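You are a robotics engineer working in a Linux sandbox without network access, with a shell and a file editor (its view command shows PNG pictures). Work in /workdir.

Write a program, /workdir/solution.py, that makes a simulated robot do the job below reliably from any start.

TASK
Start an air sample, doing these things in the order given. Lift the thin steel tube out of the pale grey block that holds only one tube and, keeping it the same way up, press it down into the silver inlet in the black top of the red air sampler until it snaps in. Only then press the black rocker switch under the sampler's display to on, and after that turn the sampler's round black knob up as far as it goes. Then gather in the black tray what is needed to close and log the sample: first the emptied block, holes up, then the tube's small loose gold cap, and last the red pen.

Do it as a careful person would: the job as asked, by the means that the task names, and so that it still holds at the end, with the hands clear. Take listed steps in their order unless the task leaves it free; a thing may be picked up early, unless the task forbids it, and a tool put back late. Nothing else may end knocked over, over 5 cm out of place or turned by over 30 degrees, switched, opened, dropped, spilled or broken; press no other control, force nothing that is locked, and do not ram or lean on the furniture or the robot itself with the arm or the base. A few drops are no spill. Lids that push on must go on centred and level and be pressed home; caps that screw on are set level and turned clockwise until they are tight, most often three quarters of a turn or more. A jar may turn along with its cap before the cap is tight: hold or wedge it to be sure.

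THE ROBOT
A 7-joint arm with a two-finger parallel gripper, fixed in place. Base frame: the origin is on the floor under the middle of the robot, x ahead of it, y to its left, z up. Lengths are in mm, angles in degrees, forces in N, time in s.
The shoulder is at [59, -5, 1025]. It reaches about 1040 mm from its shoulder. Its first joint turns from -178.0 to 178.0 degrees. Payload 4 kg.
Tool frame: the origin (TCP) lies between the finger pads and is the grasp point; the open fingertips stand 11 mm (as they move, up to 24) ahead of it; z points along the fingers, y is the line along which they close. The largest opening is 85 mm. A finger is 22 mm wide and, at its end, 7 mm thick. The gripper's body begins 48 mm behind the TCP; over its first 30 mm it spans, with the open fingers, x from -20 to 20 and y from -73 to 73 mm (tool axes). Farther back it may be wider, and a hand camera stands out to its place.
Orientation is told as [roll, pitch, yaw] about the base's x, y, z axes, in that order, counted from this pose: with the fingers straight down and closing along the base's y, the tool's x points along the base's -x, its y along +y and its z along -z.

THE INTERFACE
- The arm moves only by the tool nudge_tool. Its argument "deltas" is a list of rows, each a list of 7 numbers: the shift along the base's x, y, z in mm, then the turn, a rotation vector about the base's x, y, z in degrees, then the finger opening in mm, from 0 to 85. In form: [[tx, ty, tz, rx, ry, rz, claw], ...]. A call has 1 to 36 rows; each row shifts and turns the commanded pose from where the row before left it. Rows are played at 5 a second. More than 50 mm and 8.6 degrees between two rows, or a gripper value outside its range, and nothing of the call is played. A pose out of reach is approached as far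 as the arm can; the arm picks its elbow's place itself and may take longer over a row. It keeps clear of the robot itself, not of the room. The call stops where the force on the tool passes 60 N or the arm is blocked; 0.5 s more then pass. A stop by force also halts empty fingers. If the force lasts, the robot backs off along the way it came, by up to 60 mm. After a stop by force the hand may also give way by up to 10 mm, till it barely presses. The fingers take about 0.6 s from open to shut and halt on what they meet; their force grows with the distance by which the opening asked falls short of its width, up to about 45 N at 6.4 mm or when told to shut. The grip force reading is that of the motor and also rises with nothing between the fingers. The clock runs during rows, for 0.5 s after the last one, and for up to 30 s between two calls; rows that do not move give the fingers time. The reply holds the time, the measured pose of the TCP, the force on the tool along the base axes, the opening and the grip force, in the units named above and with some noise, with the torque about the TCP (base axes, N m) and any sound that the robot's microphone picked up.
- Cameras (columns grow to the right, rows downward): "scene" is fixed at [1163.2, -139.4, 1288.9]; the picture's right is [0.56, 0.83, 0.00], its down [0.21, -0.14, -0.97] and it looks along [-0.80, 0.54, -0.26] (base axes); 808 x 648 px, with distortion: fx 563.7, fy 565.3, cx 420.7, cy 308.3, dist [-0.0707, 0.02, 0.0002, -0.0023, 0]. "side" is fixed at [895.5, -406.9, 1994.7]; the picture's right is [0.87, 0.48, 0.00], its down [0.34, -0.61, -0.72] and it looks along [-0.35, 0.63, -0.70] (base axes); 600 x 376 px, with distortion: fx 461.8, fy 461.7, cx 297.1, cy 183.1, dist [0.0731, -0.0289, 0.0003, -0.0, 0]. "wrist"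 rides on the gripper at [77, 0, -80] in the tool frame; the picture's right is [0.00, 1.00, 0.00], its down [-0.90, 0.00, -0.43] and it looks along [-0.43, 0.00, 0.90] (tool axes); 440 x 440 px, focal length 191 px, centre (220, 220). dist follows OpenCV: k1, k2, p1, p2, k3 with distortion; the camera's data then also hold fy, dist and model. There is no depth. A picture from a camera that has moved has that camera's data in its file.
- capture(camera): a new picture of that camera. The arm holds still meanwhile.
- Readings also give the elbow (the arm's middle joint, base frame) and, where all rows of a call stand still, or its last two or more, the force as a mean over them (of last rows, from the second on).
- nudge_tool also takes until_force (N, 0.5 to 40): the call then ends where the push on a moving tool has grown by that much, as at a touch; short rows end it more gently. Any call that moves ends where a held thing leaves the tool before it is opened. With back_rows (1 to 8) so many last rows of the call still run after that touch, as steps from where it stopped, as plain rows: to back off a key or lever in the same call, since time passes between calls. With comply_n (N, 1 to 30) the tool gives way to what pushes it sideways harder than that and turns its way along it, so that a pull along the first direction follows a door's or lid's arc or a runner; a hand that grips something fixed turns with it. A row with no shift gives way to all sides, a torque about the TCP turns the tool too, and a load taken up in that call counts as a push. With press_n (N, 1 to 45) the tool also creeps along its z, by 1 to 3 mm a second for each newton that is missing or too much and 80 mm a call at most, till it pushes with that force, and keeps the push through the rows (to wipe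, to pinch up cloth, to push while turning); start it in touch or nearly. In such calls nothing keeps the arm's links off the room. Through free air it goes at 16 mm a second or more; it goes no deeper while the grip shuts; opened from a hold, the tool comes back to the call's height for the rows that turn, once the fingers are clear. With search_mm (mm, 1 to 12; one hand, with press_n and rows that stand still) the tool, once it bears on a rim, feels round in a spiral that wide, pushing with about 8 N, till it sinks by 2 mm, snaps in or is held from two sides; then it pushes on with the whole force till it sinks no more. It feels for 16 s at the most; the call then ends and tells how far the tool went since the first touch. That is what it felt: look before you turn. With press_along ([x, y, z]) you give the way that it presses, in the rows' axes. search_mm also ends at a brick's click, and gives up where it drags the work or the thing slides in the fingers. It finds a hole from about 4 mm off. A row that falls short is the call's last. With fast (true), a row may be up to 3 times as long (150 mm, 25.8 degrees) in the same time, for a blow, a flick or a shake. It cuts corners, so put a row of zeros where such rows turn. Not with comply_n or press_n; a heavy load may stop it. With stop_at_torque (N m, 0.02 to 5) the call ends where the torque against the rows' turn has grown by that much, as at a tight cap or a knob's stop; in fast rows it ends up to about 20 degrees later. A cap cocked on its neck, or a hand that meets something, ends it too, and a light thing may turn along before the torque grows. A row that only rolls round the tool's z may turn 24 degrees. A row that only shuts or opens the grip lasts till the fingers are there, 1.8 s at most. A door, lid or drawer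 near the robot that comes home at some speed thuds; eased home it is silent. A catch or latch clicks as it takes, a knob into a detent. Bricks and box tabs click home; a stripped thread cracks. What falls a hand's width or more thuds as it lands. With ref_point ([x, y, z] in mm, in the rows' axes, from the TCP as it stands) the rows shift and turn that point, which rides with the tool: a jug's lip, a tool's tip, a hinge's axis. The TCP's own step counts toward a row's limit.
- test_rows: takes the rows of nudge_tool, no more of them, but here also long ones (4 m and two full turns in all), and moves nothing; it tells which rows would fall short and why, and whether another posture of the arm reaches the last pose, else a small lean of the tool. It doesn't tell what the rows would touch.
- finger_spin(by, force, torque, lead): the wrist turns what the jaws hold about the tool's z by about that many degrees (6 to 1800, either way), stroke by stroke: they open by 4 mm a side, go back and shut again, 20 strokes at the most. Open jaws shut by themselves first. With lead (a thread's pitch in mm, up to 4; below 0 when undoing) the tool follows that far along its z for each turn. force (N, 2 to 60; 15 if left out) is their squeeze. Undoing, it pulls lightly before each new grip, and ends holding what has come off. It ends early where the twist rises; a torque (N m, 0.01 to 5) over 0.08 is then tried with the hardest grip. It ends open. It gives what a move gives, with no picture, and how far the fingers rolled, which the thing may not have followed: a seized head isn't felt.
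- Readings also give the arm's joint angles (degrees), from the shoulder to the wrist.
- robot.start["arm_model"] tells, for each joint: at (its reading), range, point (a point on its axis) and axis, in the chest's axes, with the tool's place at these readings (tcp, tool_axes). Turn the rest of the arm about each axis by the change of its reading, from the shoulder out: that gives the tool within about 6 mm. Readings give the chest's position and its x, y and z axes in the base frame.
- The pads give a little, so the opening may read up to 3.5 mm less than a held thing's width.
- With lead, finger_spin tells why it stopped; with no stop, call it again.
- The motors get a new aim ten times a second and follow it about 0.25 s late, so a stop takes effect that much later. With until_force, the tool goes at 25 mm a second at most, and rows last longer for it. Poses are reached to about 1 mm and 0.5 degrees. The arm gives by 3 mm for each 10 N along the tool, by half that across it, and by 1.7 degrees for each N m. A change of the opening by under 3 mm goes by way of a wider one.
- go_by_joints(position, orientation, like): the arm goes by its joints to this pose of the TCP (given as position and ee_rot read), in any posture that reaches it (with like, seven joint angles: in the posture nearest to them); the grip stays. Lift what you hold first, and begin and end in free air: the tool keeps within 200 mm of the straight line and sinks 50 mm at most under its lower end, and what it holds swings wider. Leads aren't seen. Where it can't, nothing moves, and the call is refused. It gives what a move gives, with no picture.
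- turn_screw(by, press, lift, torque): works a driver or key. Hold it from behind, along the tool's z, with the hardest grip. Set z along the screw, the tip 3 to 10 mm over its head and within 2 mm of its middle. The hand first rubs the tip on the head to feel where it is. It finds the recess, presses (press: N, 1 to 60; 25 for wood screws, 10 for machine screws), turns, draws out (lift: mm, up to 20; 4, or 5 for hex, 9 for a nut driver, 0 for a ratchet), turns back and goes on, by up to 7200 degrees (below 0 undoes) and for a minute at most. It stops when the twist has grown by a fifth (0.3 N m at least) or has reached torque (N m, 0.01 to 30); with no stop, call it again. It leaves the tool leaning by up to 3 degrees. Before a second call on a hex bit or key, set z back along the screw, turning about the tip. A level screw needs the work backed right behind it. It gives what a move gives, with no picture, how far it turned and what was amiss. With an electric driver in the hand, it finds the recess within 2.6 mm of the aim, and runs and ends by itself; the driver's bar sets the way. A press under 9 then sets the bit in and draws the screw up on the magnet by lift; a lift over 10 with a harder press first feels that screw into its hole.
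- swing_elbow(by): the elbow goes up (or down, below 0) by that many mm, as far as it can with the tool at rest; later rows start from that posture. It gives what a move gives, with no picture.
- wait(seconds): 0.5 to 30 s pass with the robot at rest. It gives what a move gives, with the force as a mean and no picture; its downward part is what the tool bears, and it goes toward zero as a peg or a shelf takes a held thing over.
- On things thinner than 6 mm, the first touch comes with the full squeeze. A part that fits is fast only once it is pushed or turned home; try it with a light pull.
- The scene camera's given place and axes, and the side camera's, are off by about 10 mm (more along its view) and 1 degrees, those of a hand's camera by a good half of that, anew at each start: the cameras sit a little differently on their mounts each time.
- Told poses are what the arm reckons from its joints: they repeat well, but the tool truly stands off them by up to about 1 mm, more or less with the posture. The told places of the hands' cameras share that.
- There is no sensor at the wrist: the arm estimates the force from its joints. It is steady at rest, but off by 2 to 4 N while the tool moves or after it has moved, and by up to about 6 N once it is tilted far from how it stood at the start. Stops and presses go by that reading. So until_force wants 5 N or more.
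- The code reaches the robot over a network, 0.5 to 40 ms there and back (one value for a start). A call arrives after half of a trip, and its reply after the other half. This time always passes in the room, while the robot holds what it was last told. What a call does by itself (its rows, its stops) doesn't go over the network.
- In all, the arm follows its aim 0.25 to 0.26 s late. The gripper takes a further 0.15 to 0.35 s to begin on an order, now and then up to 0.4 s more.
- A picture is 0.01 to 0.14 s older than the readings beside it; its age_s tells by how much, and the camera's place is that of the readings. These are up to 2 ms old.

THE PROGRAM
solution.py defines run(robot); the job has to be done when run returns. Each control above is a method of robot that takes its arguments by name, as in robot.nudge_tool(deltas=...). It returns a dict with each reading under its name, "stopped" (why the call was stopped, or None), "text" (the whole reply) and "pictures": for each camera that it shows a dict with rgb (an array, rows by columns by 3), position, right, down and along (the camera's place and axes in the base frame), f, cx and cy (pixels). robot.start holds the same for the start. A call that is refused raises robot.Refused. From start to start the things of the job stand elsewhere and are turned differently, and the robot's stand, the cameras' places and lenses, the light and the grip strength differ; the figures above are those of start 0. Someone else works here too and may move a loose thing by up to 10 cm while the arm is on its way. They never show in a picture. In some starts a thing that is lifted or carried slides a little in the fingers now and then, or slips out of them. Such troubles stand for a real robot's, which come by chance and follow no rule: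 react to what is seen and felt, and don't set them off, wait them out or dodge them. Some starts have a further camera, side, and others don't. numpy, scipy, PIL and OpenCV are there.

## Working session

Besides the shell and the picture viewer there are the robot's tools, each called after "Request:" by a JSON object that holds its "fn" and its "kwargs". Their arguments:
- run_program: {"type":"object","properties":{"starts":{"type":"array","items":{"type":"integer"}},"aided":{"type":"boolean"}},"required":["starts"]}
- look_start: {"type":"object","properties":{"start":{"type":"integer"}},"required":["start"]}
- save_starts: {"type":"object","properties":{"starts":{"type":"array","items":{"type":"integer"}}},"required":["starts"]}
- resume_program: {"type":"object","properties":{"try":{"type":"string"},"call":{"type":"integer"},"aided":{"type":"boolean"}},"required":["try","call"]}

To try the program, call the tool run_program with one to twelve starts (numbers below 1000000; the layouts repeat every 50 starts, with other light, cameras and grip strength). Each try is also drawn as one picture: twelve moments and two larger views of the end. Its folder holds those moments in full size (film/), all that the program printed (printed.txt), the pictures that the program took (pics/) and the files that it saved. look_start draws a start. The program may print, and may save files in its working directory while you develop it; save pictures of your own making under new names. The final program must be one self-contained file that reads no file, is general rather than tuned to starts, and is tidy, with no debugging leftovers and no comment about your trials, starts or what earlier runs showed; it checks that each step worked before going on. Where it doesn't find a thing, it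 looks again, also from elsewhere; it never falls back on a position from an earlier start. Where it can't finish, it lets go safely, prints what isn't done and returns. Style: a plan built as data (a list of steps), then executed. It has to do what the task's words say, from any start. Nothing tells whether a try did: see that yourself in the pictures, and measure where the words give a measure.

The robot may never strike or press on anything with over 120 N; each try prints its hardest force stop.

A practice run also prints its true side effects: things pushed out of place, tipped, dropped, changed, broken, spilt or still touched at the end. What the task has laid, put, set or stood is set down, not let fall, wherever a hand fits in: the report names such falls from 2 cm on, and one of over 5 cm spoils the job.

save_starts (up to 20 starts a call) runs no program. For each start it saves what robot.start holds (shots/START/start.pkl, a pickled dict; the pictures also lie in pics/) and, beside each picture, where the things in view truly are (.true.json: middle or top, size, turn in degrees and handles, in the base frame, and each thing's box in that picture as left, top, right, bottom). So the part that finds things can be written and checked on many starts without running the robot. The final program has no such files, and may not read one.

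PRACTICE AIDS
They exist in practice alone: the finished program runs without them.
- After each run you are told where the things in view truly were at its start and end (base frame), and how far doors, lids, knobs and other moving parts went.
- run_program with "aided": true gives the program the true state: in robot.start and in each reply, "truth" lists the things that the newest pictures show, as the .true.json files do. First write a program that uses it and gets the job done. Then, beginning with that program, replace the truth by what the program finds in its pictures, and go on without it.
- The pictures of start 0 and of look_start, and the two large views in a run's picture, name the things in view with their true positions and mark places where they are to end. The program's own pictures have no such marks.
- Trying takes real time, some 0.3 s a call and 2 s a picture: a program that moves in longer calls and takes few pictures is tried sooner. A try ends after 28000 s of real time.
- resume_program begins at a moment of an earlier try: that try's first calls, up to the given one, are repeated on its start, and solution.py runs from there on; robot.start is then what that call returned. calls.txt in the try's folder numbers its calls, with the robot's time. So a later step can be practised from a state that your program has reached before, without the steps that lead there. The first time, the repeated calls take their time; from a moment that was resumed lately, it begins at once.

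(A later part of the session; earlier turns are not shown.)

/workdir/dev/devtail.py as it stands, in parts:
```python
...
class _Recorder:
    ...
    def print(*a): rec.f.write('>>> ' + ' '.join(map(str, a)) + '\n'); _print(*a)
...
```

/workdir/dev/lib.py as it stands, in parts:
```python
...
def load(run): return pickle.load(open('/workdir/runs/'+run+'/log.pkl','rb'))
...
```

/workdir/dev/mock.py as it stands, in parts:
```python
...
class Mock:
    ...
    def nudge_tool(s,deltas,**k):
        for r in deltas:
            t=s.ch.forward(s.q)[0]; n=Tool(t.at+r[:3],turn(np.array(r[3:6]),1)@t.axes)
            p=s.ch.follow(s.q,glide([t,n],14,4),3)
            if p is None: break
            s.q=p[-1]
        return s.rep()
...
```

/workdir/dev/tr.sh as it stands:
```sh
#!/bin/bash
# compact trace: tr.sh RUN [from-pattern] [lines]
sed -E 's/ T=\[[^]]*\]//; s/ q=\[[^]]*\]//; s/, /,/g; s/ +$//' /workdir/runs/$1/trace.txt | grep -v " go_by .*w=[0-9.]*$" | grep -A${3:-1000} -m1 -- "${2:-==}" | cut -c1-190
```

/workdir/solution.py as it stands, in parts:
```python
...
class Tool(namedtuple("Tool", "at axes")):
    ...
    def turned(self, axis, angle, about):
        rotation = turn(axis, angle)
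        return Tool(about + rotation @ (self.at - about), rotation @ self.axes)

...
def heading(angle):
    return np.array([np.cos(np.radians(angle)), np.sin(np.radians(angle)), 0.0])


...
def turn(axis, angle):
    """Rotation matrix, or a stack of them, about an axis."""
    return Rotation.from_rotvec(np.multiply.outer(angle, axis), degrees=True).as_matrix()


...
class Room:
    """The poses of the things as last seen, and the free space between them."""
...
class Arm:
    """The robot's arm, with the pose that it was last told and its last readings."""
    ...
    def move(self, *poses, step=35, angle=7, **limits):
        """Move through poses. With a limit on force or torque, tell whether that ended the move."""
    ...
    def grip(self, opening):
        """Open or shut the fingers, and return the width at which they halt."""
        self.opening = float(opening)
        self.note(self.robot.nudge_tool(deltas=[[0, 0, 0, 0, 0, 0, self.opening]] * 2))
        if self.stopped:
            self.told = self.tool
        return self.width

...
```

Request:
{"fn": "run_program", "kwargs": {"starts": [0,1,2,4,10,13]}}

```text
start 0: the program ran to its end; ended at 990 s after 668 calls; force stops 0; side effects: tube block tipped; tube block was dropped, not set down; picture: runs/017_start0/film.png
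truly, at the start (base frame, mm): air sampler middle [541.0, 667.0, 1025.0], turned -21.0 degrees; sampler switch middle [461.0, 600.0, 1026.0], turned to -11.0 degrees (shut -11.0, open 11.0); flow knob middle [544.0, 565.0, 1026.0], turned to -0.0 degrees (shut 0.0, open 180.0); tube block middle [307.0, 624.0, 867.0], turned -103.0 degrees; black tray top [587.0, 211.0, 854.0], turned -56.0 degrees; tube cap middle [297.0, 481.0, 858.0], turned -45.0 degrees; pen middle [364.0, 320.0, 857.0], turned 51.0 degrees; black tray middle [587.0, 211.0, 877.0], turned -56.0 degrees
truly, at the end (base frame, mm): air sampler middle [541.0, 667.0, 1025.0], turned -21.0 degrees; sampler switch middle [461.0, 600.0, 1027.0], turned to 11.0 degrees (shut -11.0, open 11.0); flow knob middle [544.0, 565.0, 1026.0], turned to 180.0 degrees (shut 0.0, open 180.0); tube block middle [367.0, 605.0, 873.0], turned -98.0 degrees; black tray top [587.0, 211.0, 854.0], turned -56.0 degrees; tube cap middle [297.0, 481.0, 858.0], turned -45.0 degrees; pen middle [364.0, 320.0, 857.0], turned 51.0 degrees
truly, parts that move: sampler switch turns from -11 (shut) to 11 (open) degrees: -11 at the start, -11 to 11 on the way, 11 at the end; flow knob turns from 0 (shut) to 180 (open) degrees: -0 at the start, -0 to 180 on the way, 180 at the end; lab balance tare button slides from 0 (shut) to 2 (open) mm: -0 at the start, -0 to -0 on the way, -0 at the end
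put the block in the tray: stopped in row 3: the held thing left the tool; the commanded pose is now the measured one
put the block in the tray: not found: block
put the block in the tray: not found: block
put the block in the tray: not found: block
put the block in the tray: not found: block
put the block in the tray: not found: block
put the block in the tray: not found: block
put the block in the tray: not found: block
Not done: put the block in the tray; put the cap in the tray; put the pen in the tray; take the hand clear

start 1: the program ran to its end; ended at 499 s after 276 calls; force stops 0; side effects: none; picture: runs/017_start1/film.png
truly, at the start (base frame, mm): air sampler middle [523.0, 645.0, 1025.0], turned -161.0 degrees; sampler switch middle [541.0, 748.0, 1026.0], turned to -11.0 degrees (shut -11.0, open 11.0); flow knob middle [455.0, 721.0, 1026.0], turned to -0.0 degrees (shut 0.0, open 180.0); tube block middle [175.0, 687.0, 867.0], turned 21.0 degrees; black tray top [544.0, 247.0, 854.0], turned -45.0 degrees; tube cap middle [297.0, 481.0, 858.0], turned -45.0 degrees; pen middle [416.0, 482.0, 857.0], turned 121.0 degrees; black tray middle [544.0, 247.0, 877.0], turned -45.0 degrees
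truly, at the end (base frame, mm): air sampler middle [526.0, 646.0, 1025.0], turned -161.0 degrees; sampler switch middle [544.0, 748.0, 1027.0], turned to 11.0 degrees (shut -11.0, open 11.0); flow knob middle [458.0, 722.0, 1026.0], turned to 180.0 degrees (shut 0.0, open 180.0); tube block middle [505.0, 285.0, 871.0], turned 45.0 degrees; black tray top [547.0, 245.0, 854.0], turned -45.0 degrees; tube cap middle [609.0, 180.0, 862.0], turned -75.0 degrees; pen middle [555.0, 235.0, 861.0], turned 45.0 degrees
truly, parts that move: sampler switch turns from -11 (shut) to 11 (open) degrees: -11 at the start, -11 to 11 on the way, 11 at the end; flow knob turns from 0 (shut) to 180 (open) degrees: -0 at the start, -0 to 180 on the way, 180 at the end; lab balance side door slides from 0 (shut) to 108 (open) mm: 0 at the start, 0 to 0 on the way, 0 at the end
The job is done.

start 2: the program ran to its end; ended at 304 s after 171 calls; force stops 0; side effects: none; picture: runs/017_start2/film.png
truly, at the start (base frame, mm): air sampler middle [475.0, 678.0, 1025.0], turned 20.0 degrees; sampler switch middle [460.0, 575.0, 1026.0], turned to -11.0 degrees (shut -11.0, open 11.0); flow knob middle [545.0, 604.0, 1026.0], turned to -0.0 degrees (shut 0.0, open 180.0); tube block middle [55.0, 700.0, 867.0], turned -146.0 degrees; black tray top [558.0, 83.0, 854.0], turned 138.0 degrees; tube cap middle [226.0, 481.0, 858.0], turned -45.0 degrees; pen middle [344.0, 441.0, 857.0], turned -39.0 degrees; black tray middle [558.0, 83.0, 877.0], turned 138.0 degrees
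truly, at the end (base frame, mm): air sampler middle [475.0, 678.0, 1025.0], turned 20.0 degrees; sampler switch middle [460.0, 575.0, 1027.0], turned to 11.0 degrees (shut -11.0, open 11.0); flow knob middle [545.0, 604.0, 1026.0], turned to 180.0 degrees (shut 0.0, open 180.0); tube block middle [513.0, 123.0, 871.0], turned -131.0 degrees; black tray top [558.0, 83.0, 854.0], turned 138.0 degrees; tube cap middle [621.0, 23.0, 862.0], turned -57.0 degrees; pen middle [566.0, 74.0, 861.0], turned -132.0 degrees
truly, parts that move: sampler switch turns from -11 (shut) to 11 (open) degrees: -11 at the start, -11 to 11 on the way, 11 at the end; flow knob turns from 0 (shut) to 180 (open) degrees: -0 at the start, -0 to 180 on the way, 180 at the end; record drawer slides from 0 (shut) to 360 (open) mm: 0 at the start, 0 to 0 on the way, 0 at the end; lab balance tare button slides from 0 (shut) to 2 (open) mm: -0 at the start, -0 to -0 on the way, -0 at the end; lab balance side door slides from 0 (shut) to 108 (open) mm: 0 at the start, 0 to 0 on the way, 0 at the end; safety drawer slides from 0 (shut) to 360 (open) mm: 0 at the start, 0 to 0 on the way, 0 at the end
turn the knob up: the way is no longer open
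The job is done.

start 4: the program ran to its end; ended at 412 s after 232 calls; force stops 0; side effects: sampler knob was not taken as far as it goes; picture: runs/017_start4/film.png
truly, at the start (base frame, mm): air sampler middle [457.0, 482.0, 1025.0], turned 157.0 degrees; sampler switch middle [539.0, 545.0, 1026.0], turned to -11.0 degrees (shut -11.0, open 11.0); flow knob middle [458.0, 584.0, 1026.0], turned to -0.0 degrees (shut 0.0, open 180.0); tube block middle [218.0, 598.0, 867.0], turned -60.0 degrees; black tray top [569.0, 127.0, 854.0], turned -140.0 degrees; tube cap middle [262.0, 445.0, 858.0], turned -45.0 degrees; pen middle [284.0, 351.0, 857.0], turned 65.0 degrees; black tray middle [569.0, 127.0, 877.0], turned -140.0 degrees
truly, at the end (base frame, mm): air sampler middle [463.0, 483.0, 1025.0], turned 174.0 degrees; sampler switch middle [523.0, 568.0, 1026.0], turned to -11.0 degrees (shut -11.0, open 11.0); flow knob middle [433.0, 581.0, 1026.0], turned to 0.0 degrees (shut 0.0, open 180.0); tube block middle [218.0, 598.0, 867.0], turned -60.0 degrees; black tray top [569.0, 127.0, 854.0], turned -140.0 degrees; tube cap middle [262.0, 445.0, 858.0], turned -45.0 degrees; pen middle [284.0, 351.0, 857.0], turned 65.0 degrees
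truly, parts that move: sampler switch turns from -11 (shut) to 11 (open) degrees: -11 at the start, -11 to -11 on the way, -11 at the end; flow knob turns from 0 (shut) to 180 (open) degrees: -0 at the start, -0 to -0 on the way, 0 at the end; record drawer slides from 0 (shut) to 360 (open) mm: 0 at the start, 0 to 0 on the way, 0 at the end; safety drawer slides from 0 (shut) to 360 (open) mm: 0 at the start, 0 to 0 on the way, 0 at the end
bring the sampler's controls within reach: stopped in row 13: the held thing left the tool; the commanded pose is now the measured one
bring the sampler's controls within reach: stopped in row 13: the held thing left the tool; the commanded pose is now the measured one
bring the sampler's controls within reach: stopped in row 12: the held thing left the tool; the commanded pose is now the measured one
bring the sampler's controls within reach: stopped in row 12: the held thing left the tool; the commanded pose is now the measured one
bring the sampler's controls within reach: stopped in row 12: the held thing left the tool; the commanded pose is now the measured one
bring the sampler's controls within reach: stopped in row 12: the held thing left the tool; the commanded pose is now the measured one
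bring the sampler's controls within reach: stopped in row 12: the held thing left the tool; the commanded pose is now the measured one
bring the sampler's controls within reach: stopped in row 15: the held thing left the tool; the commanded pose is now the measured one
Not done: bring the sampler's controls within reach; press the tube into the inlet; press the switch to on; turn the knob up; turn the sampler back as it stood; put the block in the tray; put the cap in the tray; put the pen in the tray; take the hand clear

start 10: the program ran to its end; ended at 767 s after 425 calls; force stops 0; side effects: none; picture: runs/017_start10/film.png
truly, at the start (base frame, mm): air sampler middle [336.0, 626.0, 1025.0], turned 110.0 degrees; sampler switch middle [438.0, 610.0, 1026.0], turned to -11.0 degrees (shut -11.0, open 11.0); flow knob middle [411.0, 696.0, 1026.0], turned to -0.0 degrees (shut 0.0, open 180.0); tube block middle [69.0, 769.0, 867.0], turned 15.0 degrees; black tray top [475.0, 202.0, 854.0], turned -144.0 degrees; tube cap middle [226.0, 481.0, 858.0], turned -45.0 degrees; pen middle [410.0, 376.0, 857.0], turned -162.0 degrees; black tray middle [475.0, 202.0, 877.0], turned -144.0 degrees
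truly, at the end (base frame, mm): air sampler middle [343.0, 631.0, 1025.0], turned 106.0 degrees; sampler switch middle [444.0, 609.0, 1027.0], turned to 11.0 degrees (shut -11.0, open 11.0); flow knob middle [422.0, 696.0, 1026.0], turned to 180.0 degrees (shut 0.0, open 180.0); tube block middle [454.0, 231.0, 871.0], turned 35.0 degrees; black tray top [475.0, 202.0, 854.0], turned -144.0 degrees; tube cap middle [404.0, 149.0, 862.0], turned -146.0 degrees; pen middle [497.0, 172.0, 861.0], turned -145.0 degrees
truly, parts that move: sampler switch turns from -11 (shut) to 11 (open) degrees: -11 at the start, -11 to 11 on the way, 11 at the end; flow knob turns from 0 (shut) to 180 (open) degrees: -0 at the start, -0 to 180 on the way, 180 at the end; lab balance tare button slides from 0 (shut) to 2 (open) mm: -0 at the start, -0 to -0 on the way, -0 at the end; lab balance side door slides from 0 (shut) to 108 (open) mm: 0 at the start, 0 to 0 on the way, 0 at the end
turn the sampler back as it stood: stopped in row 24: the held thing left the tool; the commanded pose is now the measured one
The job is done.

start 13: the program ran to its end; ended at 339 s after 197 calls; force stops 0; side effects: none; picture: runs/017_start13/film.png
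truly, at the start (base frame, mm): air sampler middle [465.0, 541.0, 1025.0], turned -155.0 degrees; sampler switch middle [471.0, 644.0, 1026.0], turned to -11.0 degrees (shut -11.0, open 11.0); flow knob middle [388.0, 608.0, 1026.0], turned to -0.0 degrees (shut 0.0, open 180.0); tube block middle [110.0, 764.0, 867.0], turned -24.0 degrees; tube cap middle [262.0, 516.0, 858.0], turned -45.0 degrees; pen middle [306.0, 388.0, 857.0], turned 25.0 degrees; black tray middle [646.0, 204.0, 877.0], turned 52.0 degrees
truly, at the end (base frame, mm): air sampler middle [464.0, 541.0, 1025.0], turned -155.0 degrees; sampler switch middle [471.0, 645.0, 1027.0], turned to 11.0 degrees (shut -11.0, open 11.0); flow knob middle [388.0, 609.0, 1026.0], turned to 180.0 degrees (shut 0.0, open 180.0); tube block middle [612.0, 161.0, 871.0], turned -38.0 degrees; black tray top [646.0, 204.0, 854.0], turned 52.0 degrees; pen middle [653.0, 214.0, 861.0], turned -38.0 degrees
truly, parts that move: sampler switch turns from -11 (shut) to 11 (open) degrees: -11 at the start, -11 to 11 on the way, 11 at the end; flow knob turns from 0 (shut) to 180 (open) degrees: -0 at the start, -0 to 180 on the way, 180 at the end; sample drawer slides from 0 (shut) to 360 (open) mm: 0 at the start, 0 to 0 on the way, 0 at the end; record drawer slides from 0 (shut) to 360 (open) mm: 0 at the start, 0 to 0 on the way, 0 at the end; safety drawer slides from 0 (shut) to 360 (open) mm: 0 at the start, 0 to 0 on the way, 0 at the end; cloth drawer slides from 0 (shut) to 360 (open) mm: 0 at the start, 0 to 0 on the way, 0 at the end; lab balance side door slides from 0 (shut) to 108 (open) mm: 0 at the start, 0 to 0 on the way, 0 at the end
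put the block in the tray: the hand met something
put the block in the tray: the block is not where it was
The job is done.
```

```bash
cd /workdir && dev/tr.sh 017_start0 "== put the block" 22; dev/tr.sh 017_start4 "== bring" 40
```

```text
== put the block in the tray
103 nudge 2 t=181.8 p=[307.7,624.0,987.3] F=[2.4,-0.1,0.4] w=62.5
-- gather_way ('block',Grip(side=180,tilt=0,lean=0,spot=0,opening=62),(0,32,0),180,0)
105 picture 17
106 nudge 22 t=187.9 p=[308.1,624.4,881.3] F=[1.3,-0.5,2.6] w=62.5
108 picture 18
109 nudge 2 t=190.9 p=[308.2,624.6,881.6] F=[1.4,-0.2,2.1] w=41.9
110 nudge 7 t=192.9 p=[308.1,624.3,954.6] F=[-0.6,-1.1,1.2] w=33.1
111 nudge 17 t=193.9 p=[332.7,586.9,953.9] F=[2.1,-0.8,0.9] w=0.0  stopped in row 3: the held thing left the tool; the commanded pose is now the measured one
>>> put the block in the tray: stopped in row 3: the held thing left the tool; the commanded pose is now the measured one
116 picture 19
121 picture 20
125 picture 21
127 nudge 9 t=219.2 p=[392.8,458.6,992.9] F=[1.9,-0.2,0.7] w=0.0
129 picture 22
135 picture 23
145 picture 24
147 nudge 15 t=258.8 p=[389.4,-29.9,1280.0] F=[1.8,1.8,1.6] w=0.0
149 picture 25
151 nudge 7 t=261.9 p=[330.8,188.9,1278.8] F=[2.3,-0.6,1.1] w=0.0
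153 picture 26
158 picture 27
164 picture 28
== bring the sampler's controls within reach
31 nudge 12 t=50.1 p=[442.2,222.6,1179.1] F=[-0.2,0.6,1.8] w=40.4
33 picture 6
44 picture 7
46 nudge 8 t=73.7 p=[426.6,468.5,1279.4] F=[0.2,-0.7,-0.7] w=40.4
47 nudge 2 t=74.9 p=[427.1,468.0,1279.7] F=[1.1,0.3,-0.8] w=36.4
-- nut_way (np.float64(65.76930372309661),240,48)
48 nudge 14 t=78.2 p=[456.3,490.7,1226.2] F=[-0.5,0.4,0.1] w=36.4
49 nudge 12 t=81.2 p=[455.5,491.2,1212.8] F=[0.6,-0.3,3.9] w=36.4
50 nudge 1 t=81.9 p=[455.7,490.8,1213.5] F=[0.9,-0.3,0.1] w=36.4
51 nudge 2 t=83.2 p=[456.1,490.4,1214.0] F=[0.5,-2.3,-0.2] w=15.6
52 nudge 36 t=86.3 p=[457.7,490.1,1225.7] F=[-0.3,-0.3,-0.3] w=10.4  stopped in row 13: the held thing left the tool; the commanded pose is now the measured one
>>> bring the sampler's controls within reach: stopped in row 13: the held thing left the tool; the commanded pose is now the measured one
53 nudge 6 t=88.6 p=[425.0,448.4,1271.5] F=[-1.2,-0.1,0.9] w=11.6
55 nudge 7 t=91.8 p=[441.5,223.6,1178.3] F=[-1.6,0.9,1.2] w=11.6
57 picture 8
65 picture 9
72 nudge 2 t=120.2 p=[428.2,468.7,1279.8] F=[-0.4,-0.6,1.2] w=35.6
-- nut_way (np.float64(61.61476423048646),240,48)
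73 nudge 14 t=123.5 p=[456.6,492.9,1226.5] F=[-0.6,-0.5,1.4] w=35.6
74 nudge 12 t=126.5 p=[456.8,493.0,1212.8] F=[-0.5,0.1,5.0] w=36.0
75 nudge 1 t=127.2 p=[456.8,492.9,1213.3] F=[-0.4,0.2,0.6] w=35.6
76 nudge 2 t=128.5 p=[456.4,493.3,1213.8] F=[-0.2,-0.2,1.2] w=15.6
77 nudge 36 t=131.6 p=[457.3,491.7,1228.4] F=[-0.7,-1.2,-0.1] w=10.4  stopped in row 13: the held thing left the tool; the commanded pose is now the measured one
>>> bring the sampler's controls within reach: stopped in row 13: the held thing left the tool; the commanded pose is now the measured one
78 nudge 6 t=133.3 p=[427.1,447.9,1274.6] F=[0.8,1.9,-0.4] w=11.6
84 picture 10
97 picture 11
104 nudge 2 t=180.4 p=[426.6,462.2,1273.6] F=[-1.0,0.4,0.9] w=36.4
-- nut_way (np.float64(50.799332060468345),240,55)
105 nudge 13 t=183.5 p=[456.8,491.2,1224.9] F=[0.0,0.4,0.6] w=36.4
106 nudge 12 t=186.4 p=[456.5,490.9,1211.6] F=[-0.2,0.3,4.6] w=36.4
107 nudge 1 t=187.2 p=[456.7,490.8,1212.4] F=[-0.2,1.1,0.0] w=36.4
108 nudge 2 t=188.5 p=[456.1,491.0,1213.7] F=[-0.8,1.9,0.0] w=15.6
109 nudge 32 t=191.3 p=[457.9,490.6,1225.2] F=[-0.2,-0.1,-0.1] w=10.4  stopped in row 12: the held thing left the tool; the commanded pose is now the measured one
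>>> bring the sampler's controls within reach: stopped in row 12: the held thing left the tool; the commanded pose is now the measured one
110 nudge 6 t=193.0 p=[425.1,442.3,1264.0] F=[0.0,0.7,-0.4] w=11.6
112 nudge 7 t=195.8 p=[443.3,226.0,1177.3] F=[0.2,-0.3,0.7] w=11.6
114 picture 12
122 picture 13
129 nudge 2 t=223.9 p=[427.2,461.3,1273.3] F=[-0.5,1.0,1.1] w=36.4
```

View /workdir/runs/017_start0/film.png

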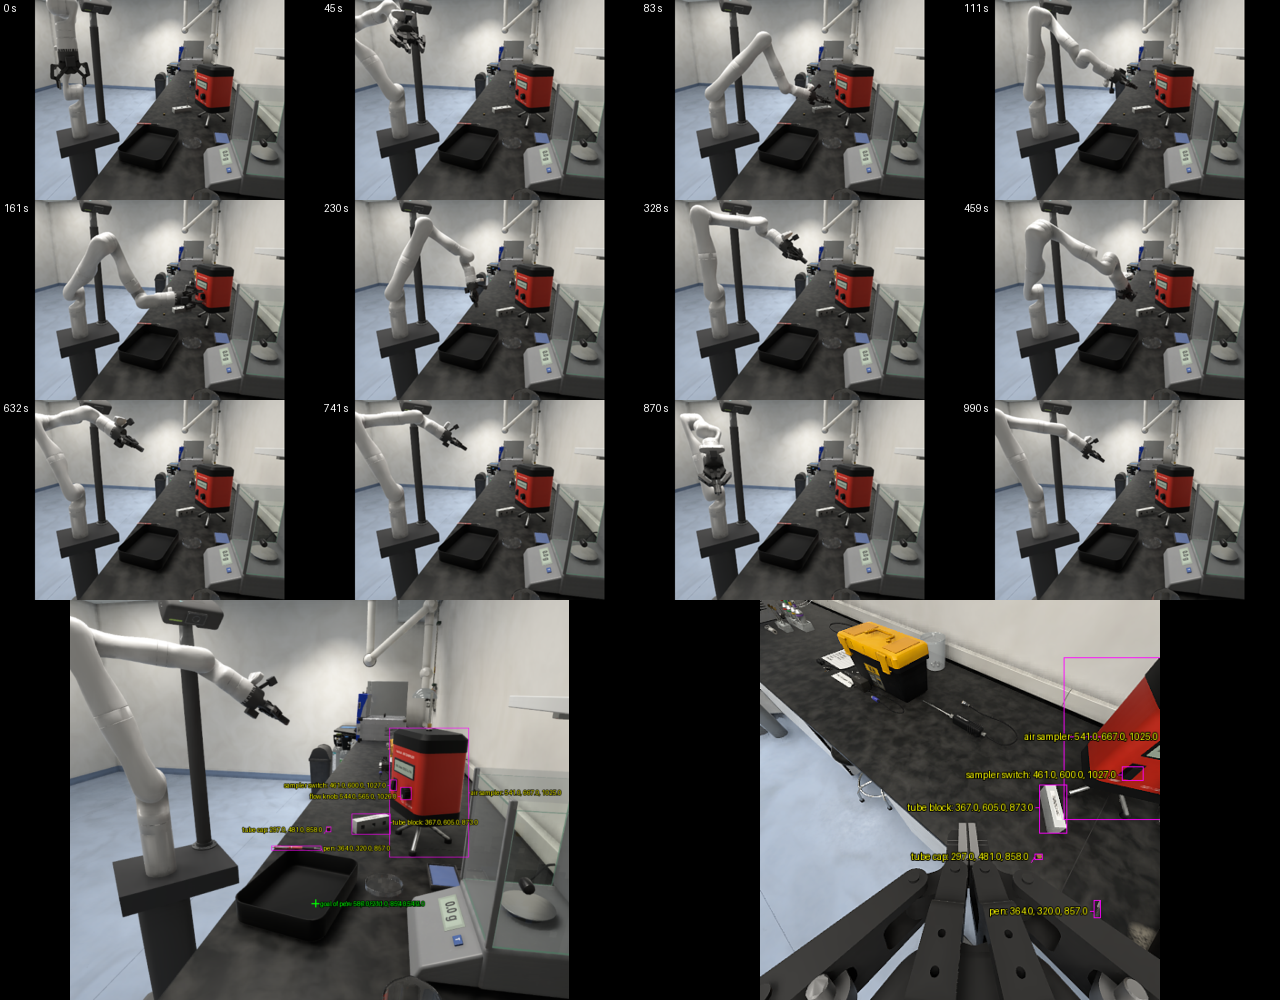

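```bash
cd /workdir && python -c "
import pickle
s,c=pickle.load(open('runs/017_start0/calls.pkl','rb'))
for i in (108,109,110): print(c[i][2]['text'][:700]); print()
s,c=pickle.load(open('runs/017_start4/calls.pkl','rb'))
for i in (50,51): print(c[i][2]['text'][:700]); print()
"; grep -A7 "nut_way" runs/017_start1/trace.txt runs/017_start10/trace.txt -h | sed -E 's/ q=\[[^]]*\]//; s/, /,/g' | cut -c1-170; ls dev
```

```text
t: 190.9
position: [308.2, 624.6, 881.6]
ee_rot: [-0.1, 0.2, -103.7]
ft_force: [1.4, -0.2, 2.1]
mean force: [1.07, -0.78, 2.35]
torque: [-0.2, 0.25, 0.06]
width: 41.9
grasp_force: 44.6
joint angles: [67.9, 59.0, -0.9, 40.2, 0.7, 80.6, 7.8]
elbow: [201.1, 332.0, 1241.1]
joints allow a turn about the tool's z of: [200.0, -180.0]
chest position: [-0.0, -0.1, 1024.9]
chest axes: [[1.0, 0.0, 0.0], [0.0, 1.0, 0.0], [0.0, 0.0, 1.0]]

t: 192.9
position: [308.1, 624.3, 954.6]
ee_rot: [-0.1, 0.2, -103.7]
ft_force: [-0.6, -1.1, 1.2]
torque: [0.03, 0.06, -0.09]
width: 33.1
grasp_force: 1.6
joint angles: [68.0, 58.0, -0.9, 28.9, 0.7, 92.8, 7.8]
elbow: [198.9, 329.0, 1247.9]
joints allow a turn about the tool's z of: [190.0, -170.0]
chest position: [-0.0, -0.1, 1024.9]
chest axes: [[1.0, 0.0, 0.0], [0.0, 1.0, 0.0], [0.0, 0.0, 1.0]]

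t: 193.9
position: [332.7, 586.9, 953.9]
ee_rot: [0.2, -0.1, -103.9]
ft_force: [2.1, -0.8, 0.9]
torque: [-0.14, 0.37, 0.04]
width: 0.0
grasp_force: 35.6
joint angles: [64.6, 52.5, -1.4, 40.8, 1.3, 86.8, 10.6]
elbow: [208.0, 299.0, 1281.0]
joints allow a turn about the tool's z of: [200.0, -180.0]
chest position: [0.2, -0.3, 1024.9]
chest axes: [[1.0, -0.0002, -0.0002], [0.0002, 1.0, 0.0001], [0.0002, -0.0001, 1.0]]
stopped in row 3: the held thing left the tool; the commanded pose is now the measured one

t: 83.2
position: [456.1, 490.4, 1214.0]
ee_rot: [0.4, 47.9, -143.4]
ft_force: [0.5, -2.3, -0.2]
mean force: [0.81, -0.99, -0.12]
torque: [0.06, 0.21, -0.12]
width: 15.6
grasp_force: 9.8
joint angles: [22.5, 21.2, -55.2, 77.3, 52.5, 55.4, -50.6]
elbow: [199.0, 49.0, 1418.9]
joints allow a turn about the tool's z of: [130.0, -230.0]
chest position: [0.1, -0.2, 1024.8]
chest axes: [[1.0, 0.0, 0.0], [0.0, 1.0, 0.0001], [0.0, -0.0001, 1.0]]

t: 86.3
position: [457.7, 490.1, 1225.7]
ee_rot: [0.1, 48.6, -127.2]
ft_force: [-0.3, -0.3, -0.3]
torque: [0.24, 0.19, -0.27]
width: 10.4
grasp_force: 0.1
joint angles: [5.0, 24.1, -70.1, 78.0, 42.2, 47.9, -26.5]
elbow: [226.9, 5.0, 1411.0]
joints allow a turn about the tool's z of: [170.0, -220.0]
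chest position: [0.2, -0.1, 1024.8]
chest axes: [[1.0, 0.0, -0.0001], [0.0, 1.0, 0.0], [0.0001, 0.0, 1.0]]
stopped in row 13: the held thing left the tool; the commanded pose is now the measured one

-- nut_way (np.float64(41.68598691660188),180,55)
57 nudge 13 t=98.3 p=[509.5,654.8,1225.6] F=[0.6,1.6,-0.3] T=[-0.25,0.27,-0.26] w=35.5  
58 nudge 12 t=101.2 p=[509.1,654.9,1212.1] F=[0.6,2.4,3.6] T=[-0.24,-0.01,0.12] w=35.5  
59 nudge 1 t=102.7 p=[509.2,654.8,1213.7] F=[-0.6,1.3,0.3] T=[-0.25,0.09,0.03] w=35.5  
60 nudge 2 t=104.5 p=[508.6,656.0,1213.6] F=[0.0,3.6,-0.1] T=[-0.19,0.16,0.14] w=15.6  
61 nudge 26 t=110.2 p=[515.6,649.7,1216.0] F=[2.7,2.6,-4.2] T=[0.18,0.17,0.03] w=16.0  
62 nudge 2 t=111.5 p=[514.8,649.1,1214.3] F=[1.7,0.6,-2.1] T=[0.18,0.13,0.36] w=36.5  
63 nudge 9 t=113.8 p=[495.8,613.3,1275.4] F=[0.4,0.8,-1.7] T=[0.15,0.0,0.13] w=36.5  
--
-- nut_way (np.float64(-41.469255180824575),180,60)
188 nudge 13 t=344.7 p=[515.0,647.6,1223.1] F=[0.9,-0.1,-0.7] T=[0.19,0.25,0.22] w=36.5  
189 nudge 12 t=347.6 p=[514.1,647.9,1210.5] F=[-0.5,1.8,5.0] T=[-0.05,0.14,0.15] w=36.5  
190 nudge 1 t=348.3 p=[514.1,648.0,1210.6] F=[-0.7,1.2,1.1] T=[-0.04,0.09,0.14] w=36.5  
191 nudge 2 t=350.0 p=[513.5,648.1,1211.5] F=[-3.2,1.3,1.7] T=[-0.01,-0.03,0.11] w=15.6  
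192 nudge 26 t=355.7 p=[508.5,655.9,1214.6] F=[-1.8,3.8,-0.5] T=[-0.28,0.4,0.3] w=15.6  
193 nudge 2 t=357.0 p=[509.0,654.5,1211.2] F=[-0.7,0.7,0.9] T=[-0.09,0.3,0.07] w=36.5  
194 nudge 9 t=359.3 p=[467.7,642.6,1268.4] F=[-0.1,1.0,-0.7] T=[-0.04,0.04,0.18] w=36.5  
--
-- nut_way (np.float64(-54.09745210068121),0,48)
71 nudge 14 t=119.5 p=[352.7,623.8,1226.5] F=[-2.6,0.9,-1.5] T=[0.05,-0.43,-0.16] w=36.4  
72 nudge 12 t=122.4 p=[353.3,623.6,1213.3] F=[-2.9,1.4,3.3] T=[-0.04,-0.3,-0.21] w=36.4  
73 nudge 1 t=123.1 p=[353.3,623.5,1213.9] F=[-3.2,0.9,-1.7] T=[-0.05,-0.4,-0.25] w=36.4  
74 nudge 2 t=124.9 p=[352.8,623.3,1214.3] F=[-3.7,1.3,-1.9] T=[-0.04,-0.47,-0.25] w=15.6  
75 nudge 32 t=131.8 p=[346.7,626.0,1219.3] F=[-2.1,3.2,-2.4] T=[0.06,-0.46,-0.27] w=17.6  
76 nudge 2 t=133.1 p=[346.0,624.4,1215.0] F=[-2.2,0.1,0.0] T=[-0.16,-0.41,-0.19] w=36.4  
77 nudge 9 t=135.4 p=[324.6,593.2,1280.2] F=[-2.6,1.2,-2.1] T=[0.13,-0.47,-0.44] w=36.4  
--
-- nut_way (np.float64(-38.65140512759356),0,48)
118 nudge 14 t=211.9 p=[352.6,624.9,1226.2] F=[-2.2,2.0,-2.4] T=[-0.04,-0.31,-0.34] w=36.4  
119 nudge 12 t=214.8 p=[352.5,625.7,1213.3] F=[-1.5,3.2,2.2] T=[0.03,-0.07,-0.21] w=36.4  
120 nudge 1 t=215.5 p=[352.3,625.7,1213.7] F=[-1.8,1.2,-1.6] T=[-0.09,-0.1,-0.15] w=36.4  
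121 nudge 2 t=217.3 p=[352.6,625.6,1214.2] F=[-0.9,1.1,-2.3] T=[0.0,-0.06,-0.25] w=15.6  
122 nudge 26 t=223.0 p=[348.8,627.4,1220.1] F=[-1.1,1.9,1.5] T=[0.2,-0.44,-0.19] w=16.0  
123 nudge 2 t=224.7 p=[348.7,627.3,1220.2] F=[-2.9,0.2,-1.8] T=[0.05,-0.43,-0.35] w=36.0  
124 nudge 9 t=227.1 p=[326.1,595.9,1280.4] F=[-1.1,0.7,-0.5] T=[0.04,-0.17,-0.26] w=36.0  
--
-- nut_way (np.float64(45.09643977120854),0,48)
276 nudge 14 t=500.4 p=[351.2,628.1,1227.8] F=[-2.7,0.8,-1.0] T=[0.08,-0.45,-0.45] w=36.4  
277 nudge 12 t=503.3 p=[351.5,628.1,1213.4] F=[-3.2,1.0,2.2] T=[0.08,-0.47,-0.28] w=36.8  
278 nudge 1 t=504.0 p=[351.6,627.8,1214.7] F=[-3.2,0.4,-1.7] T=[0.1,-0.5,-0.31] w=36.4  
279 nudge 2 t=506.0 p=[351.7,627.9,1215.7] F=[-2.6,0.0,-0.5] T=[0.19,-0.51,-0.24] w=15.6  
280 nudge 32 t=511.3 p=[356.0,628.0,1226.3] F=[-1.4,-0.3,-3.6] T=[0.41,-0.14,-0.25] w=10.8 ['heard: pop'] stopped in row 24: the held thing left the tool; the commanded p
>>> turn the sampler back as it stood: stopped in row 24: the held thing left the tool; the commanded pose is now the measured one
281 nudge 3 t=512.4 p=[360.7,605.2,1245.8] F=[-2.4,1.7,-3.4] T=[0.14,-0.14,-0.41] w=12.0  
--
-- nut_way (np.float64(29.773200181578602),300,55)
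319 nudge 13 t=582.5 p=[345.4,629.7,1226.0] F=[-2.6,0.2,-1.7] T=[0.01,-0.39,-0.1] w=36.0  
320 nudge 12 t=585.5 p=[345.1,629.9,1212.0] F=[-1.4,1.7,2.6] T=[0.03,-0.37,0.0] w=36.0  
321 nudge 1 t=586.2 p=[344.8,629.9,1212.7] F=[-2.0,0.8,-1.9] T=[0.07,-0.36,-0.06] w=36.0  
322 nudge 2 t=588.0 p=[344.4,630.9,1213.7] F=[-2.9,3.4,-1.2] T=[0.15,-0.47,-0.08] w=15.6  
323 nudge 20 t=592.5 p=[350.3,626.2,1217.0] F=[-0.4,4.3,-3.7] T=[0.1,-0.35,-0.66] w=16.4  
324 nudge 2 t=594.2 p=[350.3,626.2,1217.0] F=[-3.0,2.3,-1.0] T=[0.03,-0.34,-0.56] w=36.0  
325 nudge 9 t=597.2 p=[323.4,593.6,1274.7] F=[-2.3,-1.7,-1.9] T=[0.33,-0.38,-0.04] w=36.0  
a.png
b.png
ba.py
base.py
c.png
crop.py
devtail.py
e1.py
e2.py
e3.py
e4.py
e5.py
e6.py
ed.py
f2.png
f3.png
kin.py
lay.py
lib.py
m0.npy
m1.npy
m7.pkl
mk.sh
mock.py
mont.py
multi.py
r.py
reach.py
s0.pkl
showlog.py
summ.py
t.py
t10.py
t11.py
t12.py
t13.py
t14.py
t15.py
t16.py
t17.py
t18.py
t19.py
t2.py
t20.py
t21.py
t3.py
t4.py
t5.py
t6.py
t7.py
t8.py
t9.py
tr.sh
vis0.py
x1.py
x2.py
```

```bash
cd /workdir && python -c "
import pickle
for r,ids in (('1',(59,60,190,191)),('10',(73,74,120,121,278,279)),('4',(50,))):
    s,c=pickle.load(open(f'runs/017_start{r}/calls.pkl','rb'))
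    print(r,[(c[i][2]['width'],c[i][2]['grasp_force']) for i in ids])
"
cat > dev/x1.py <<'E'


def run(robot):
    def say(tag, r): print(tag, r['t'], r['position'], r['ee_rot'], 'F', r['ft_force'], 'T', r['torque'], 'w', r['width'], r['grasp_force'], (r['stopped'] or '')[:50], [l for l in r['text'].splitlines() if l.startswith(('heard', 'mean'))])
    say('0', robot.wait(seconds=0.5))
    say('grip', robot.nudge_tool(deltas=[[0,0,0,0,0,0,0]]*2))
    say('w', robot.wait(seconds=1))
    for k in range(9):
        say('up', robot.nudge_tool(deltas=[[0,0,1.5,0,0,0,0]]+[[0]*7]*3))
    say('w', robot.wait(seconds=3))
    for k in range(9):
        say('dn', robot.nudge_tool(deltas=[[0,0,-1.5,0,0,0,0]]+[[0]*7]*3))
E
cat parts/[0-9]*.py dev/x1.py > solution.py
```

```text
1 [(15.6, 21.8), (16.0, 22.4), (15.6, 18.6), (15.6, 22.1)]
10 [(15.6, 14.6), (17.6, 19.8), (15.6, 15.1), (16.0, 16.3), (15.6, 15.3), (10.8, 0.7)]
4 [(15.6, 9.8)]
```

Request:
{"fn": "resume_program", "kwargs": {"try": "017_start4", "call": 50}}

```text
start 4: the program ran to its end; ended at 113 s after 22 calls; force stops 0; side effects: air sampler is still touched; sampler knob was not taken as far as it goes; picture: runs/018_start4/film.png
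truly, at the start (base frame, mm): air sampler middle [457.0, 482.0, 1025.0], turned 157.0 degrees; sampler switch middle [539.0, 545.0, 1026.0], turned to -11.0 degrees (shut -11.0, open 11.0); flow knob middle [458.0, 584.0, 1026.0], turned to -0.0 degrees (shut 0.0, open 180.0); tube block middle [218.0, 598.0, 867.0], turned -60.0 degrees; black tray top [569.0, 127.0, 854.0], turned -140.0 degrees; tube cap middle [262.0, 445.0, 858.0], turned -45.0 degrees; pen middle [284.0, 351.0, 857.0], turned 65.0 degrees; black tray middle [569.0, 127.0, 877.0], turned -140.0 degrees
truly, at the end (base frame, mm): air sampler middle [458.0, 482.0, 1025.0], turned 157.0 degrees; sampler switch middle [540.0, 546.0, 1026.0], turned to -11.0 degrees (shut -11.0, open 11.0); flow knob middle [459.0, 584.0, 1026.0], turned to 0.0 degrees (shut 0.0, open 180.0); tube block middle [218.0, 598.0, 867.0], turned -60.0 degrees; black tray top [569.0, 127.0, 854.0], turned -140.0 degrees; tube cap middle [262.0, 445.0, 858.0], turned -45.0 degrees; pen middle [284.0, 351.0, 857.0], turned 65.0 degrees; petri dish middle [622.0, 354.0, 859.0], turned -45.0 degrees; ink pad middle [707.0, 523.0, 860.0], turned -45.0 degrees; sorbent tube middle [197.0, 635.0, 905.0], turned -60.0 degrees
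truly, parts that move: sampler switch turns from -11 (shut) to 11 (open) degrees: -11 at the start, -11 to -11 on the way, -11 at the end; flow knob turns from 0 (shut) to 180 (open) degrees: -0 at the start, -0 to -0 on the way, 0 at the end; record drawer slides from 0 (shut) to 360 (open) mm: 0 at the start, 0 to 0 on the way, 0 at the end; safety drawer slides from 0 (shut) to 360 (open) mm: 0 at the start, 0 to 0 on the way, 0 at the end
-0.13, -3.47, -2.39]']
up 89.8 [456.4, 490.7, 1214.2] [0.4, 47.6, -143.4] F [-0.4, -2.9, -5.2] T [0.05, -0.02, -0.35] w 15.6 20.8  ['mean force: [-0.31, -2.76, -5.35]']
up 91.1 [456.3, 490.5, 1214.2] [0.4, 47.5, -143.4] F [-0.2, -2.1, -8.1] T [-0.01, 0.02, -0.26] w 15.6 20.3  ['mean force: [-0.04, -1.95, -8.1]']
up 92.4 [457.1, 492.0, 1214.7] [0.3, 47.3, -143.3] F [-1.2, -1.5, -16.0] T [-0.02, -0.02, -0.17] w 15.6 21.0  ['mean force: [-0.74, -1.25, -15.33]']
up 93.8 [457.4, 492.4, 1214.8] [0.3, 47.2, -143.3] F [-1.1, -1.0, -17.6] T [0.05, 0.06, -0.24] w 15.6 20.7  ['mean force: [-1.08, -0.83, -17.44]']
up 95.1 [457.4, 492.3, 1216.0] [0.3, 47.2, -143.3] F [-0.8, -0.9, -17.2] T [-0.07, 0.14, -0.3] w 15.6 20.8  ['mean force: [-0.99, -0.88, -17.8]']
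up 96.4 [457.6, 492.4, 1217.2] [0.2, 47.1, -143.3] F [-0.5, -0.7, -18.7] T [-0.01, 0.13, -0.27] w 15.6 20.4  ['mean force: [-0.48, -0.47, -18.84]']
up 97.7 [457.4, 492.3, 1217.2] [0.3, 47.1, -143.3] F [-0.5, 0.0, -20.0] T [-0.05, 0.15, -0.29] w 15.6 21.0  ['mean force: [-0.55, -0.08, -19.96]']
w 101.3 [457.5, 492.2, 1217.2] [0.3, 47.1, -143.3] F [-0.5, 0.0, -19.9] T [-0.08, 0.18, -0.24] w 15.6 20.7  ['mean force: [-0.5, -0.09, -20.02]']
dn 102.6 [458.2, 492.2, 1217.1] [0.3, 47.1, -143.3] F [-0.1, -0.5, -18.9] T [0.08, 0.13, -0.21] w 15.6 21.0  ['mean force: [-0.4, -0.13, -19.03]']
dn 103.9 [457.9, 491.6, 1217.0] [0.2, 47.3, -143.4] F [0.6, -1.6, -16.4] T [0.17, 0.41, -0.23] w 15.6 20.8  ['mean force: [0.48, -1.54, -16.54]']
dn 105.2 [458.0, 491.8, 1217.0] [0.2, 47.4, -143.3] F [0.6, -1.9, -15.1] T [0.09, 0.42, -0.28] w 15.6 21.1  ['mean force: [0.57, -1.9, -15.18]']
dn 106.6 [457.5, 491.0, 1216.8] [0.2, 47.6, -143.4] F [1.3, -1.5, -12.6] T [0.01, 0.43, -0.3] w 15.6 20.1  ['mean force: [1.2, -1.58, -12.66]']
dn 107.9 [457.3, 490.9, 1216.8] [0.2, 47.7, -143.4] F [1.9, -1.5, -10.3] T [-0.05, 0.46, -0.3] w 15.6 20.6  ['mean force: [1.78, -1.65, -10.46]']
dn 109.2 [457.2, 490.8, 1216.8] [0.2, 47.9, -143.4] F [2.5, -2.0, -7.7] T [-0.02, 0.28, -0.27] w 15.6 20.7  ['mean force: [2.4, -1.88, -8.21]']
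dn 110.6 [457.3, 490.9, 1216.8] [0.2, 47.9, -143.4] F [1.8, -2.8, -6.7] T [-0.01, 0.1, -0.2] w 15.6 20.8  ['mean force: [1.92, -2.97, -6.66]']
dn 111.9 [457.2, 490.8, 1216.7] [0.2, 48.1, -143.4] F [1.7, -3.0, -4.7] T [-0.01, 0.06, -0.3] w 15.6 20.9  ['mean force: [1.83, -3.14, -4.66]']
dn 113.2 [457.1, 490.8, 1216.7] [0.3, 48.2, -143.4] F [1.9, -2.7, -3.6] T [-0.05, 0.1, -0.39] w 15.6 20.9  ['mean force: [1.99, -2.83, -3.58]']
```

```bash
cd /workdir && cat > dev/x1.py <<'E'


def run(robot):
    def say(tag, r): print(tag, r['position'], r['ee_rot'], 'F', r['ft_force'], 'T', r['torque'], 'w', r['width'], r['grasp_force'], (r['stopped'] or '')[:50], [l for l in r['text'].splitlines() if l.startswith(('heard'))])
    arm = Arm(robot, Room())
    arm.grip(9)
    pose = np.array([457., 482., 852., 157.]); tool = arm.told
    for leg in (80, 200, 320):
        d = heading(pose[3] + leg); foot = pose[:3] + d * 90
        lean = tool.turned(np.cross(Z, d), 1.5, foot)
        arm.move(lean, step=3); say('lean', robot.wait(seconds=0.5))
        arm.move(*[lean.turned(Z, a, foot) for a in (5, 10, 15, 20)], step=5, angle=2.6); say('turn', robot.wait(seconds=0.5))
        tool = tool.turned(Z, 20, foot)
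        arm.move(tool, step=3); say('down', robot.wait(seconds=0.5))
        pose = np.r_[foot + turn(Z, 20) @ (pose[:3] - foot), pose[3] + 20]
        print(pose.round(), tool.at.round(1))
    arm.grip(36); say('open', robot.wait(seconds=0.5))
E
cat parts/[0-9]*.py dev/x1.py > solution.py
```

```text
(no output)
```

Request:
{"fn": "resume_program", "kwargs": {"try": "017_start4", "call": 50}}

```text
start 4: the program ran to its end; ended at 110 s after 21 calls; force stops 0; side effects: air sampler was pushed out of place; sampler knob was not taken as far as it goes; picture: runs/019_start4/film.png
truly, at the start (base frame, mm): air sampler middle [457.0, 482.0, 1025.0], turned 157.0 degrees; sampler switch middle [539.0, 545.0, 1026.0], turned to -11.0 degrees (shut -11.0, open 11.0); flow knob middle [458.0, 584.0, 1026.0], turned to -0.0 degrees (shut 0.0, open 180.0); tube block middle [218.0, 598.0, 867.0], turned -60.0 degrees; black tray top [569.0, 127.0, 854.0], turned -140.0 degrees; tube cap middle [262.0, 445.0, 858.0], turned -45.0 degrees; pen middle [284.0, 351.0, 857.0], turned 65.0 degrees; black tray middle [569.0, 127.0, 877.0], turned -140.0 degrees
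truly, at the end (base frame, mm): air sampler middle [449.0, 464.0, 1025.0], turned -148.0 degrees; sampler switch middle [444.0, 568.0, 1026.0], turned to -11.0 degrees (shut -11.0, open 11.0); flow knob middle [366.0, 524.0, 1026.0], turned to 0.0 degrees (shut 0.0, open 180.0); tube block middle [218.0, 598.0, 867.0], turned -60.0 degrees; tube cap middle [262.0, 445.0, 858.0], turned -45.0 degrees; pen middle [284.0, 351.0, 857.0], turned 65.0 degrees; sorbent tube middle [197.0, 635.0, 905.0], turned -60.0 degrees; petri dish middle [622.0, 354.0, 859.0], turned -45.0 degrees; ink pad middle [707.0, 523.0, 860.0], turned -45.0 degrees
truly, parts that move: sampler switch turns from -11 (shut) to 11 (open) degrees: -11 at the start, -11 to -11 on the way, -11 at the end; flow knob turns from 0 (shut) to 180 (open) degrees: -0 at the start, -0 to -0 on the way, 0 at the end
lean [451.8, 484.7, 1215.5] [-0.9, 49.6, -144.3] F [3.7, 6.3, -0.5] T [0.05, 0.08, -0.18] w 15.6 17.6  []
turn [421.3, 495.7, 1215.7] [-0.5, 49.5, -123.8] F [1.4, 4.2, 0.3] T [0.36, 0.14, -0.18] w 15.6 18.3  []
down [426.6, 502.0, 1214.0] [0.3, 48.1, -123.6] F [2.5, -1.5, 1.8] T [0.25, 0.16, -0.27] w 15.6 17.9  []
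[428. 494. 852. 177.] [ 423.9  502.2 1213.6]
lean [429.2, 505.5, 1215.1] [-0.9, 46.4, -124.1] F [-7.0, -3.1, -1.0] T [0.1, 0.02, -0.4] w 15.6 17.6  []
turn [441.3, 481.1, 1216.7] [-1.9, 47.0, -104.8] F [-1.4, 6.3, 0.2] T [0.09, 0.28, -0.42] w 16.8 19.8  []
down [433.5, 476.7, 1217.6] [-0.5, 48.6, -103.6] F [-0.1, 7.0, 5.7] T [0.19, 0.38, -0.13] w 16.4 19.6  []
[442. 466. 852. 197.] [ 435.6  472.4 1213.6]
lean [424.6, 479.3, 1217.2] [2.0, 48.2, -101.9] F [-0.4, 6.4, 2.0] T [0.24, 0.42, -0.14] w 16.4 19.6  []
turn [428.5, 500.1, 1218.3] [1.8, 47.7, -82.4] F [-4.1, -5.0, 5.1] T [0.03, 0.32, -0.46] w 16.4 19.7  []
down [437.0, 498.9, 1219.6] [0.5, 48.1, -83.2] F [-5.0, -4.1, 9.0] T [-0.14, 0.31, -0.19] w 16.4 18.8  []
[449. 497. 852. 217.] [ 441.   500.2 1213.6]
open [435.6, 497.8, 1218.6] [0.7, 47.8, -82.8] F [-0.5, -0.4, -0.5] T [0.12, 0.14, -0.23] w 36.0 0.1  []
```

```bash
cd /workdir && sed -i 's/np.array(\[457., 482., 852., 157.\])/np.array([464.5, 496., 852., 157.])/' dev/x1.py && cat parts/[0-9]*.py dev/x1.py > solution.py; grep -n "legs\|LEGS" -r dev/*.py | head
```

```text
(no output)
```

Request:
{"fn": "resume_program", "kwargs": {"try": "017_start4", "call": 50}}

```text
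start 4: the program ran to its end; ended at 109 s after 21 calls; force stops 0; side effects: air sampler was pushed out of place; sampler knob was not taken as far as it goes; picture: runs/020_start4/film.png
truly, at the start (base frame, mm): air sampler middle [457.0, 482.0, 1025.0], turned 157.0 degrees; sampler switch middle [539.0, 545.0, 1026.0], turned to -11.0 degrees (shut -11.0, open 11.0); flow knob middle [458.0, 584.0, 1026.0], turned to -0.0 degrees (shut 0.0, open 180.0); tube block middle [218.0, 598.0, 867.0], turned -60.0 degrees; black tray top [569.0, 127.0, 854.0], turned -140.0 degrees; tube cap middle [262.0, 445.0, 858.0], turned -45.0 degrees; pen middle [284.0, 351.0, 857.0], turned 65.0 degrees; black tray middle [569.0, 127.0, 877.0], turned -140.0 degrees
truly, at the end (base frame, mm): air sampler middle [463.0, 499.0, 1025.0], turned -144.0 degrees; sampler switch middle [450.0, 603.0, 1026.0], turned to -11.0 degrees (shut -11.0, open 11.0); flow knob middle [375.0, 552.0, 1026.0], turned to 0.0 degrees (shut 0.0, open 180.0); tube block middle [218.0, 598.0, 867.0], turned -60.0 degrees; tube cap middle [262.0, 445.0, 858.0], turned -45.0 degrees; pen middle [284.0, 351.0, 857.0], turned 65.0 degrees; petri dish middle [622.0, 354.0, 859.0], turned -45.0 degrees; ink pad middle [707.0, 523.0, 860.0], turned -45.0 degrees; sorbent tube middle [197.0, 635.0, 905.0], turned -60.0 degrees
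truly, parts that move: sampler switch turns from -11 (shut) to 11 (open) degrees: -11 at the start, -11 to -11 on the way, -11 at the end; flow knob turns from 0 (shut) to 180 (open) degrees: -0 at the start, -0 to -0 on the way, 0 at the end
lean [452.0, 485.3, 1215.4] [-1.0, 49.4, -144.0] F [3.8, 6.0, 0.0] T [0.15, 0.05, -0.14] w 15.6 17.9  []
turn [427.0, 494.5, 1215.3] [-1.1, 49.7, -124.4] F [1.3, 3.7, 0.5] T [0.33, 0.17, -0.06] w 15.6 18.3  []
down [426.6, 500.7, 1213.9] [-0.2, 47.9, -123.7] F [-3.5, -2.8, 1.2] T [0.17, 0.2, -0.15] w 15.6 17.6  []
[436. 508. 852. 177.] [ 429.2  500.5 1213.6]
lean [434.5, 503.6, 1216.4] [-1.6, 46.6, -124.6] F [-8.0, -2.6, 0.4] T [0.16, -0.11, -0.37] w 15.6 17.5  []
turn [451.5, 475.5, 1216.3] [-1.5, 46.4, -104.3] F [-5.3, -2.4, 0.1] T [-0.06, 0.16, -0.36] w 15.6 17.4  []
down [446.3, 469.4, 1214.1] [0.1, 47.8, -103.6] F [-0.6, -1.6, 2.8] T [0.05, 0.39, -0.25] w 15.6 17.3  []
[450. 480. 852. 197.] [ 446.4  470.9 1213.6]
lean [442.6, 471.7, 1215.4] [2.0, 47.4, -102.5] F [4.8, -1.8, -0.5] T [0.02, 0.35, -0.21] w 15.6 17.9  []
turn [452.6, 499.9, 1215.1] [2.0, 47.5, -82.7] F [4.8, -1.6, 0.7] T [0.04, 0.24, -0.4] w 15.6 17.7  []
down [455.1, 502.7, 1214.4] [0.4, 48.1, -83.3] F [-1.5, 2.7, 1.9] T [0.05, 0.35, -0.23] w 15.6 18.0  []
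[457. 511. 852. 217.] [ 456.9  500.7 1213.6]
open [457.5, 500.9, 1213.7] [0.4, 48.0, -83.3] F [0.2, -0.8, 0.6] T [0.09, 0.28, -0.17] w 36.4 0.1  []
```

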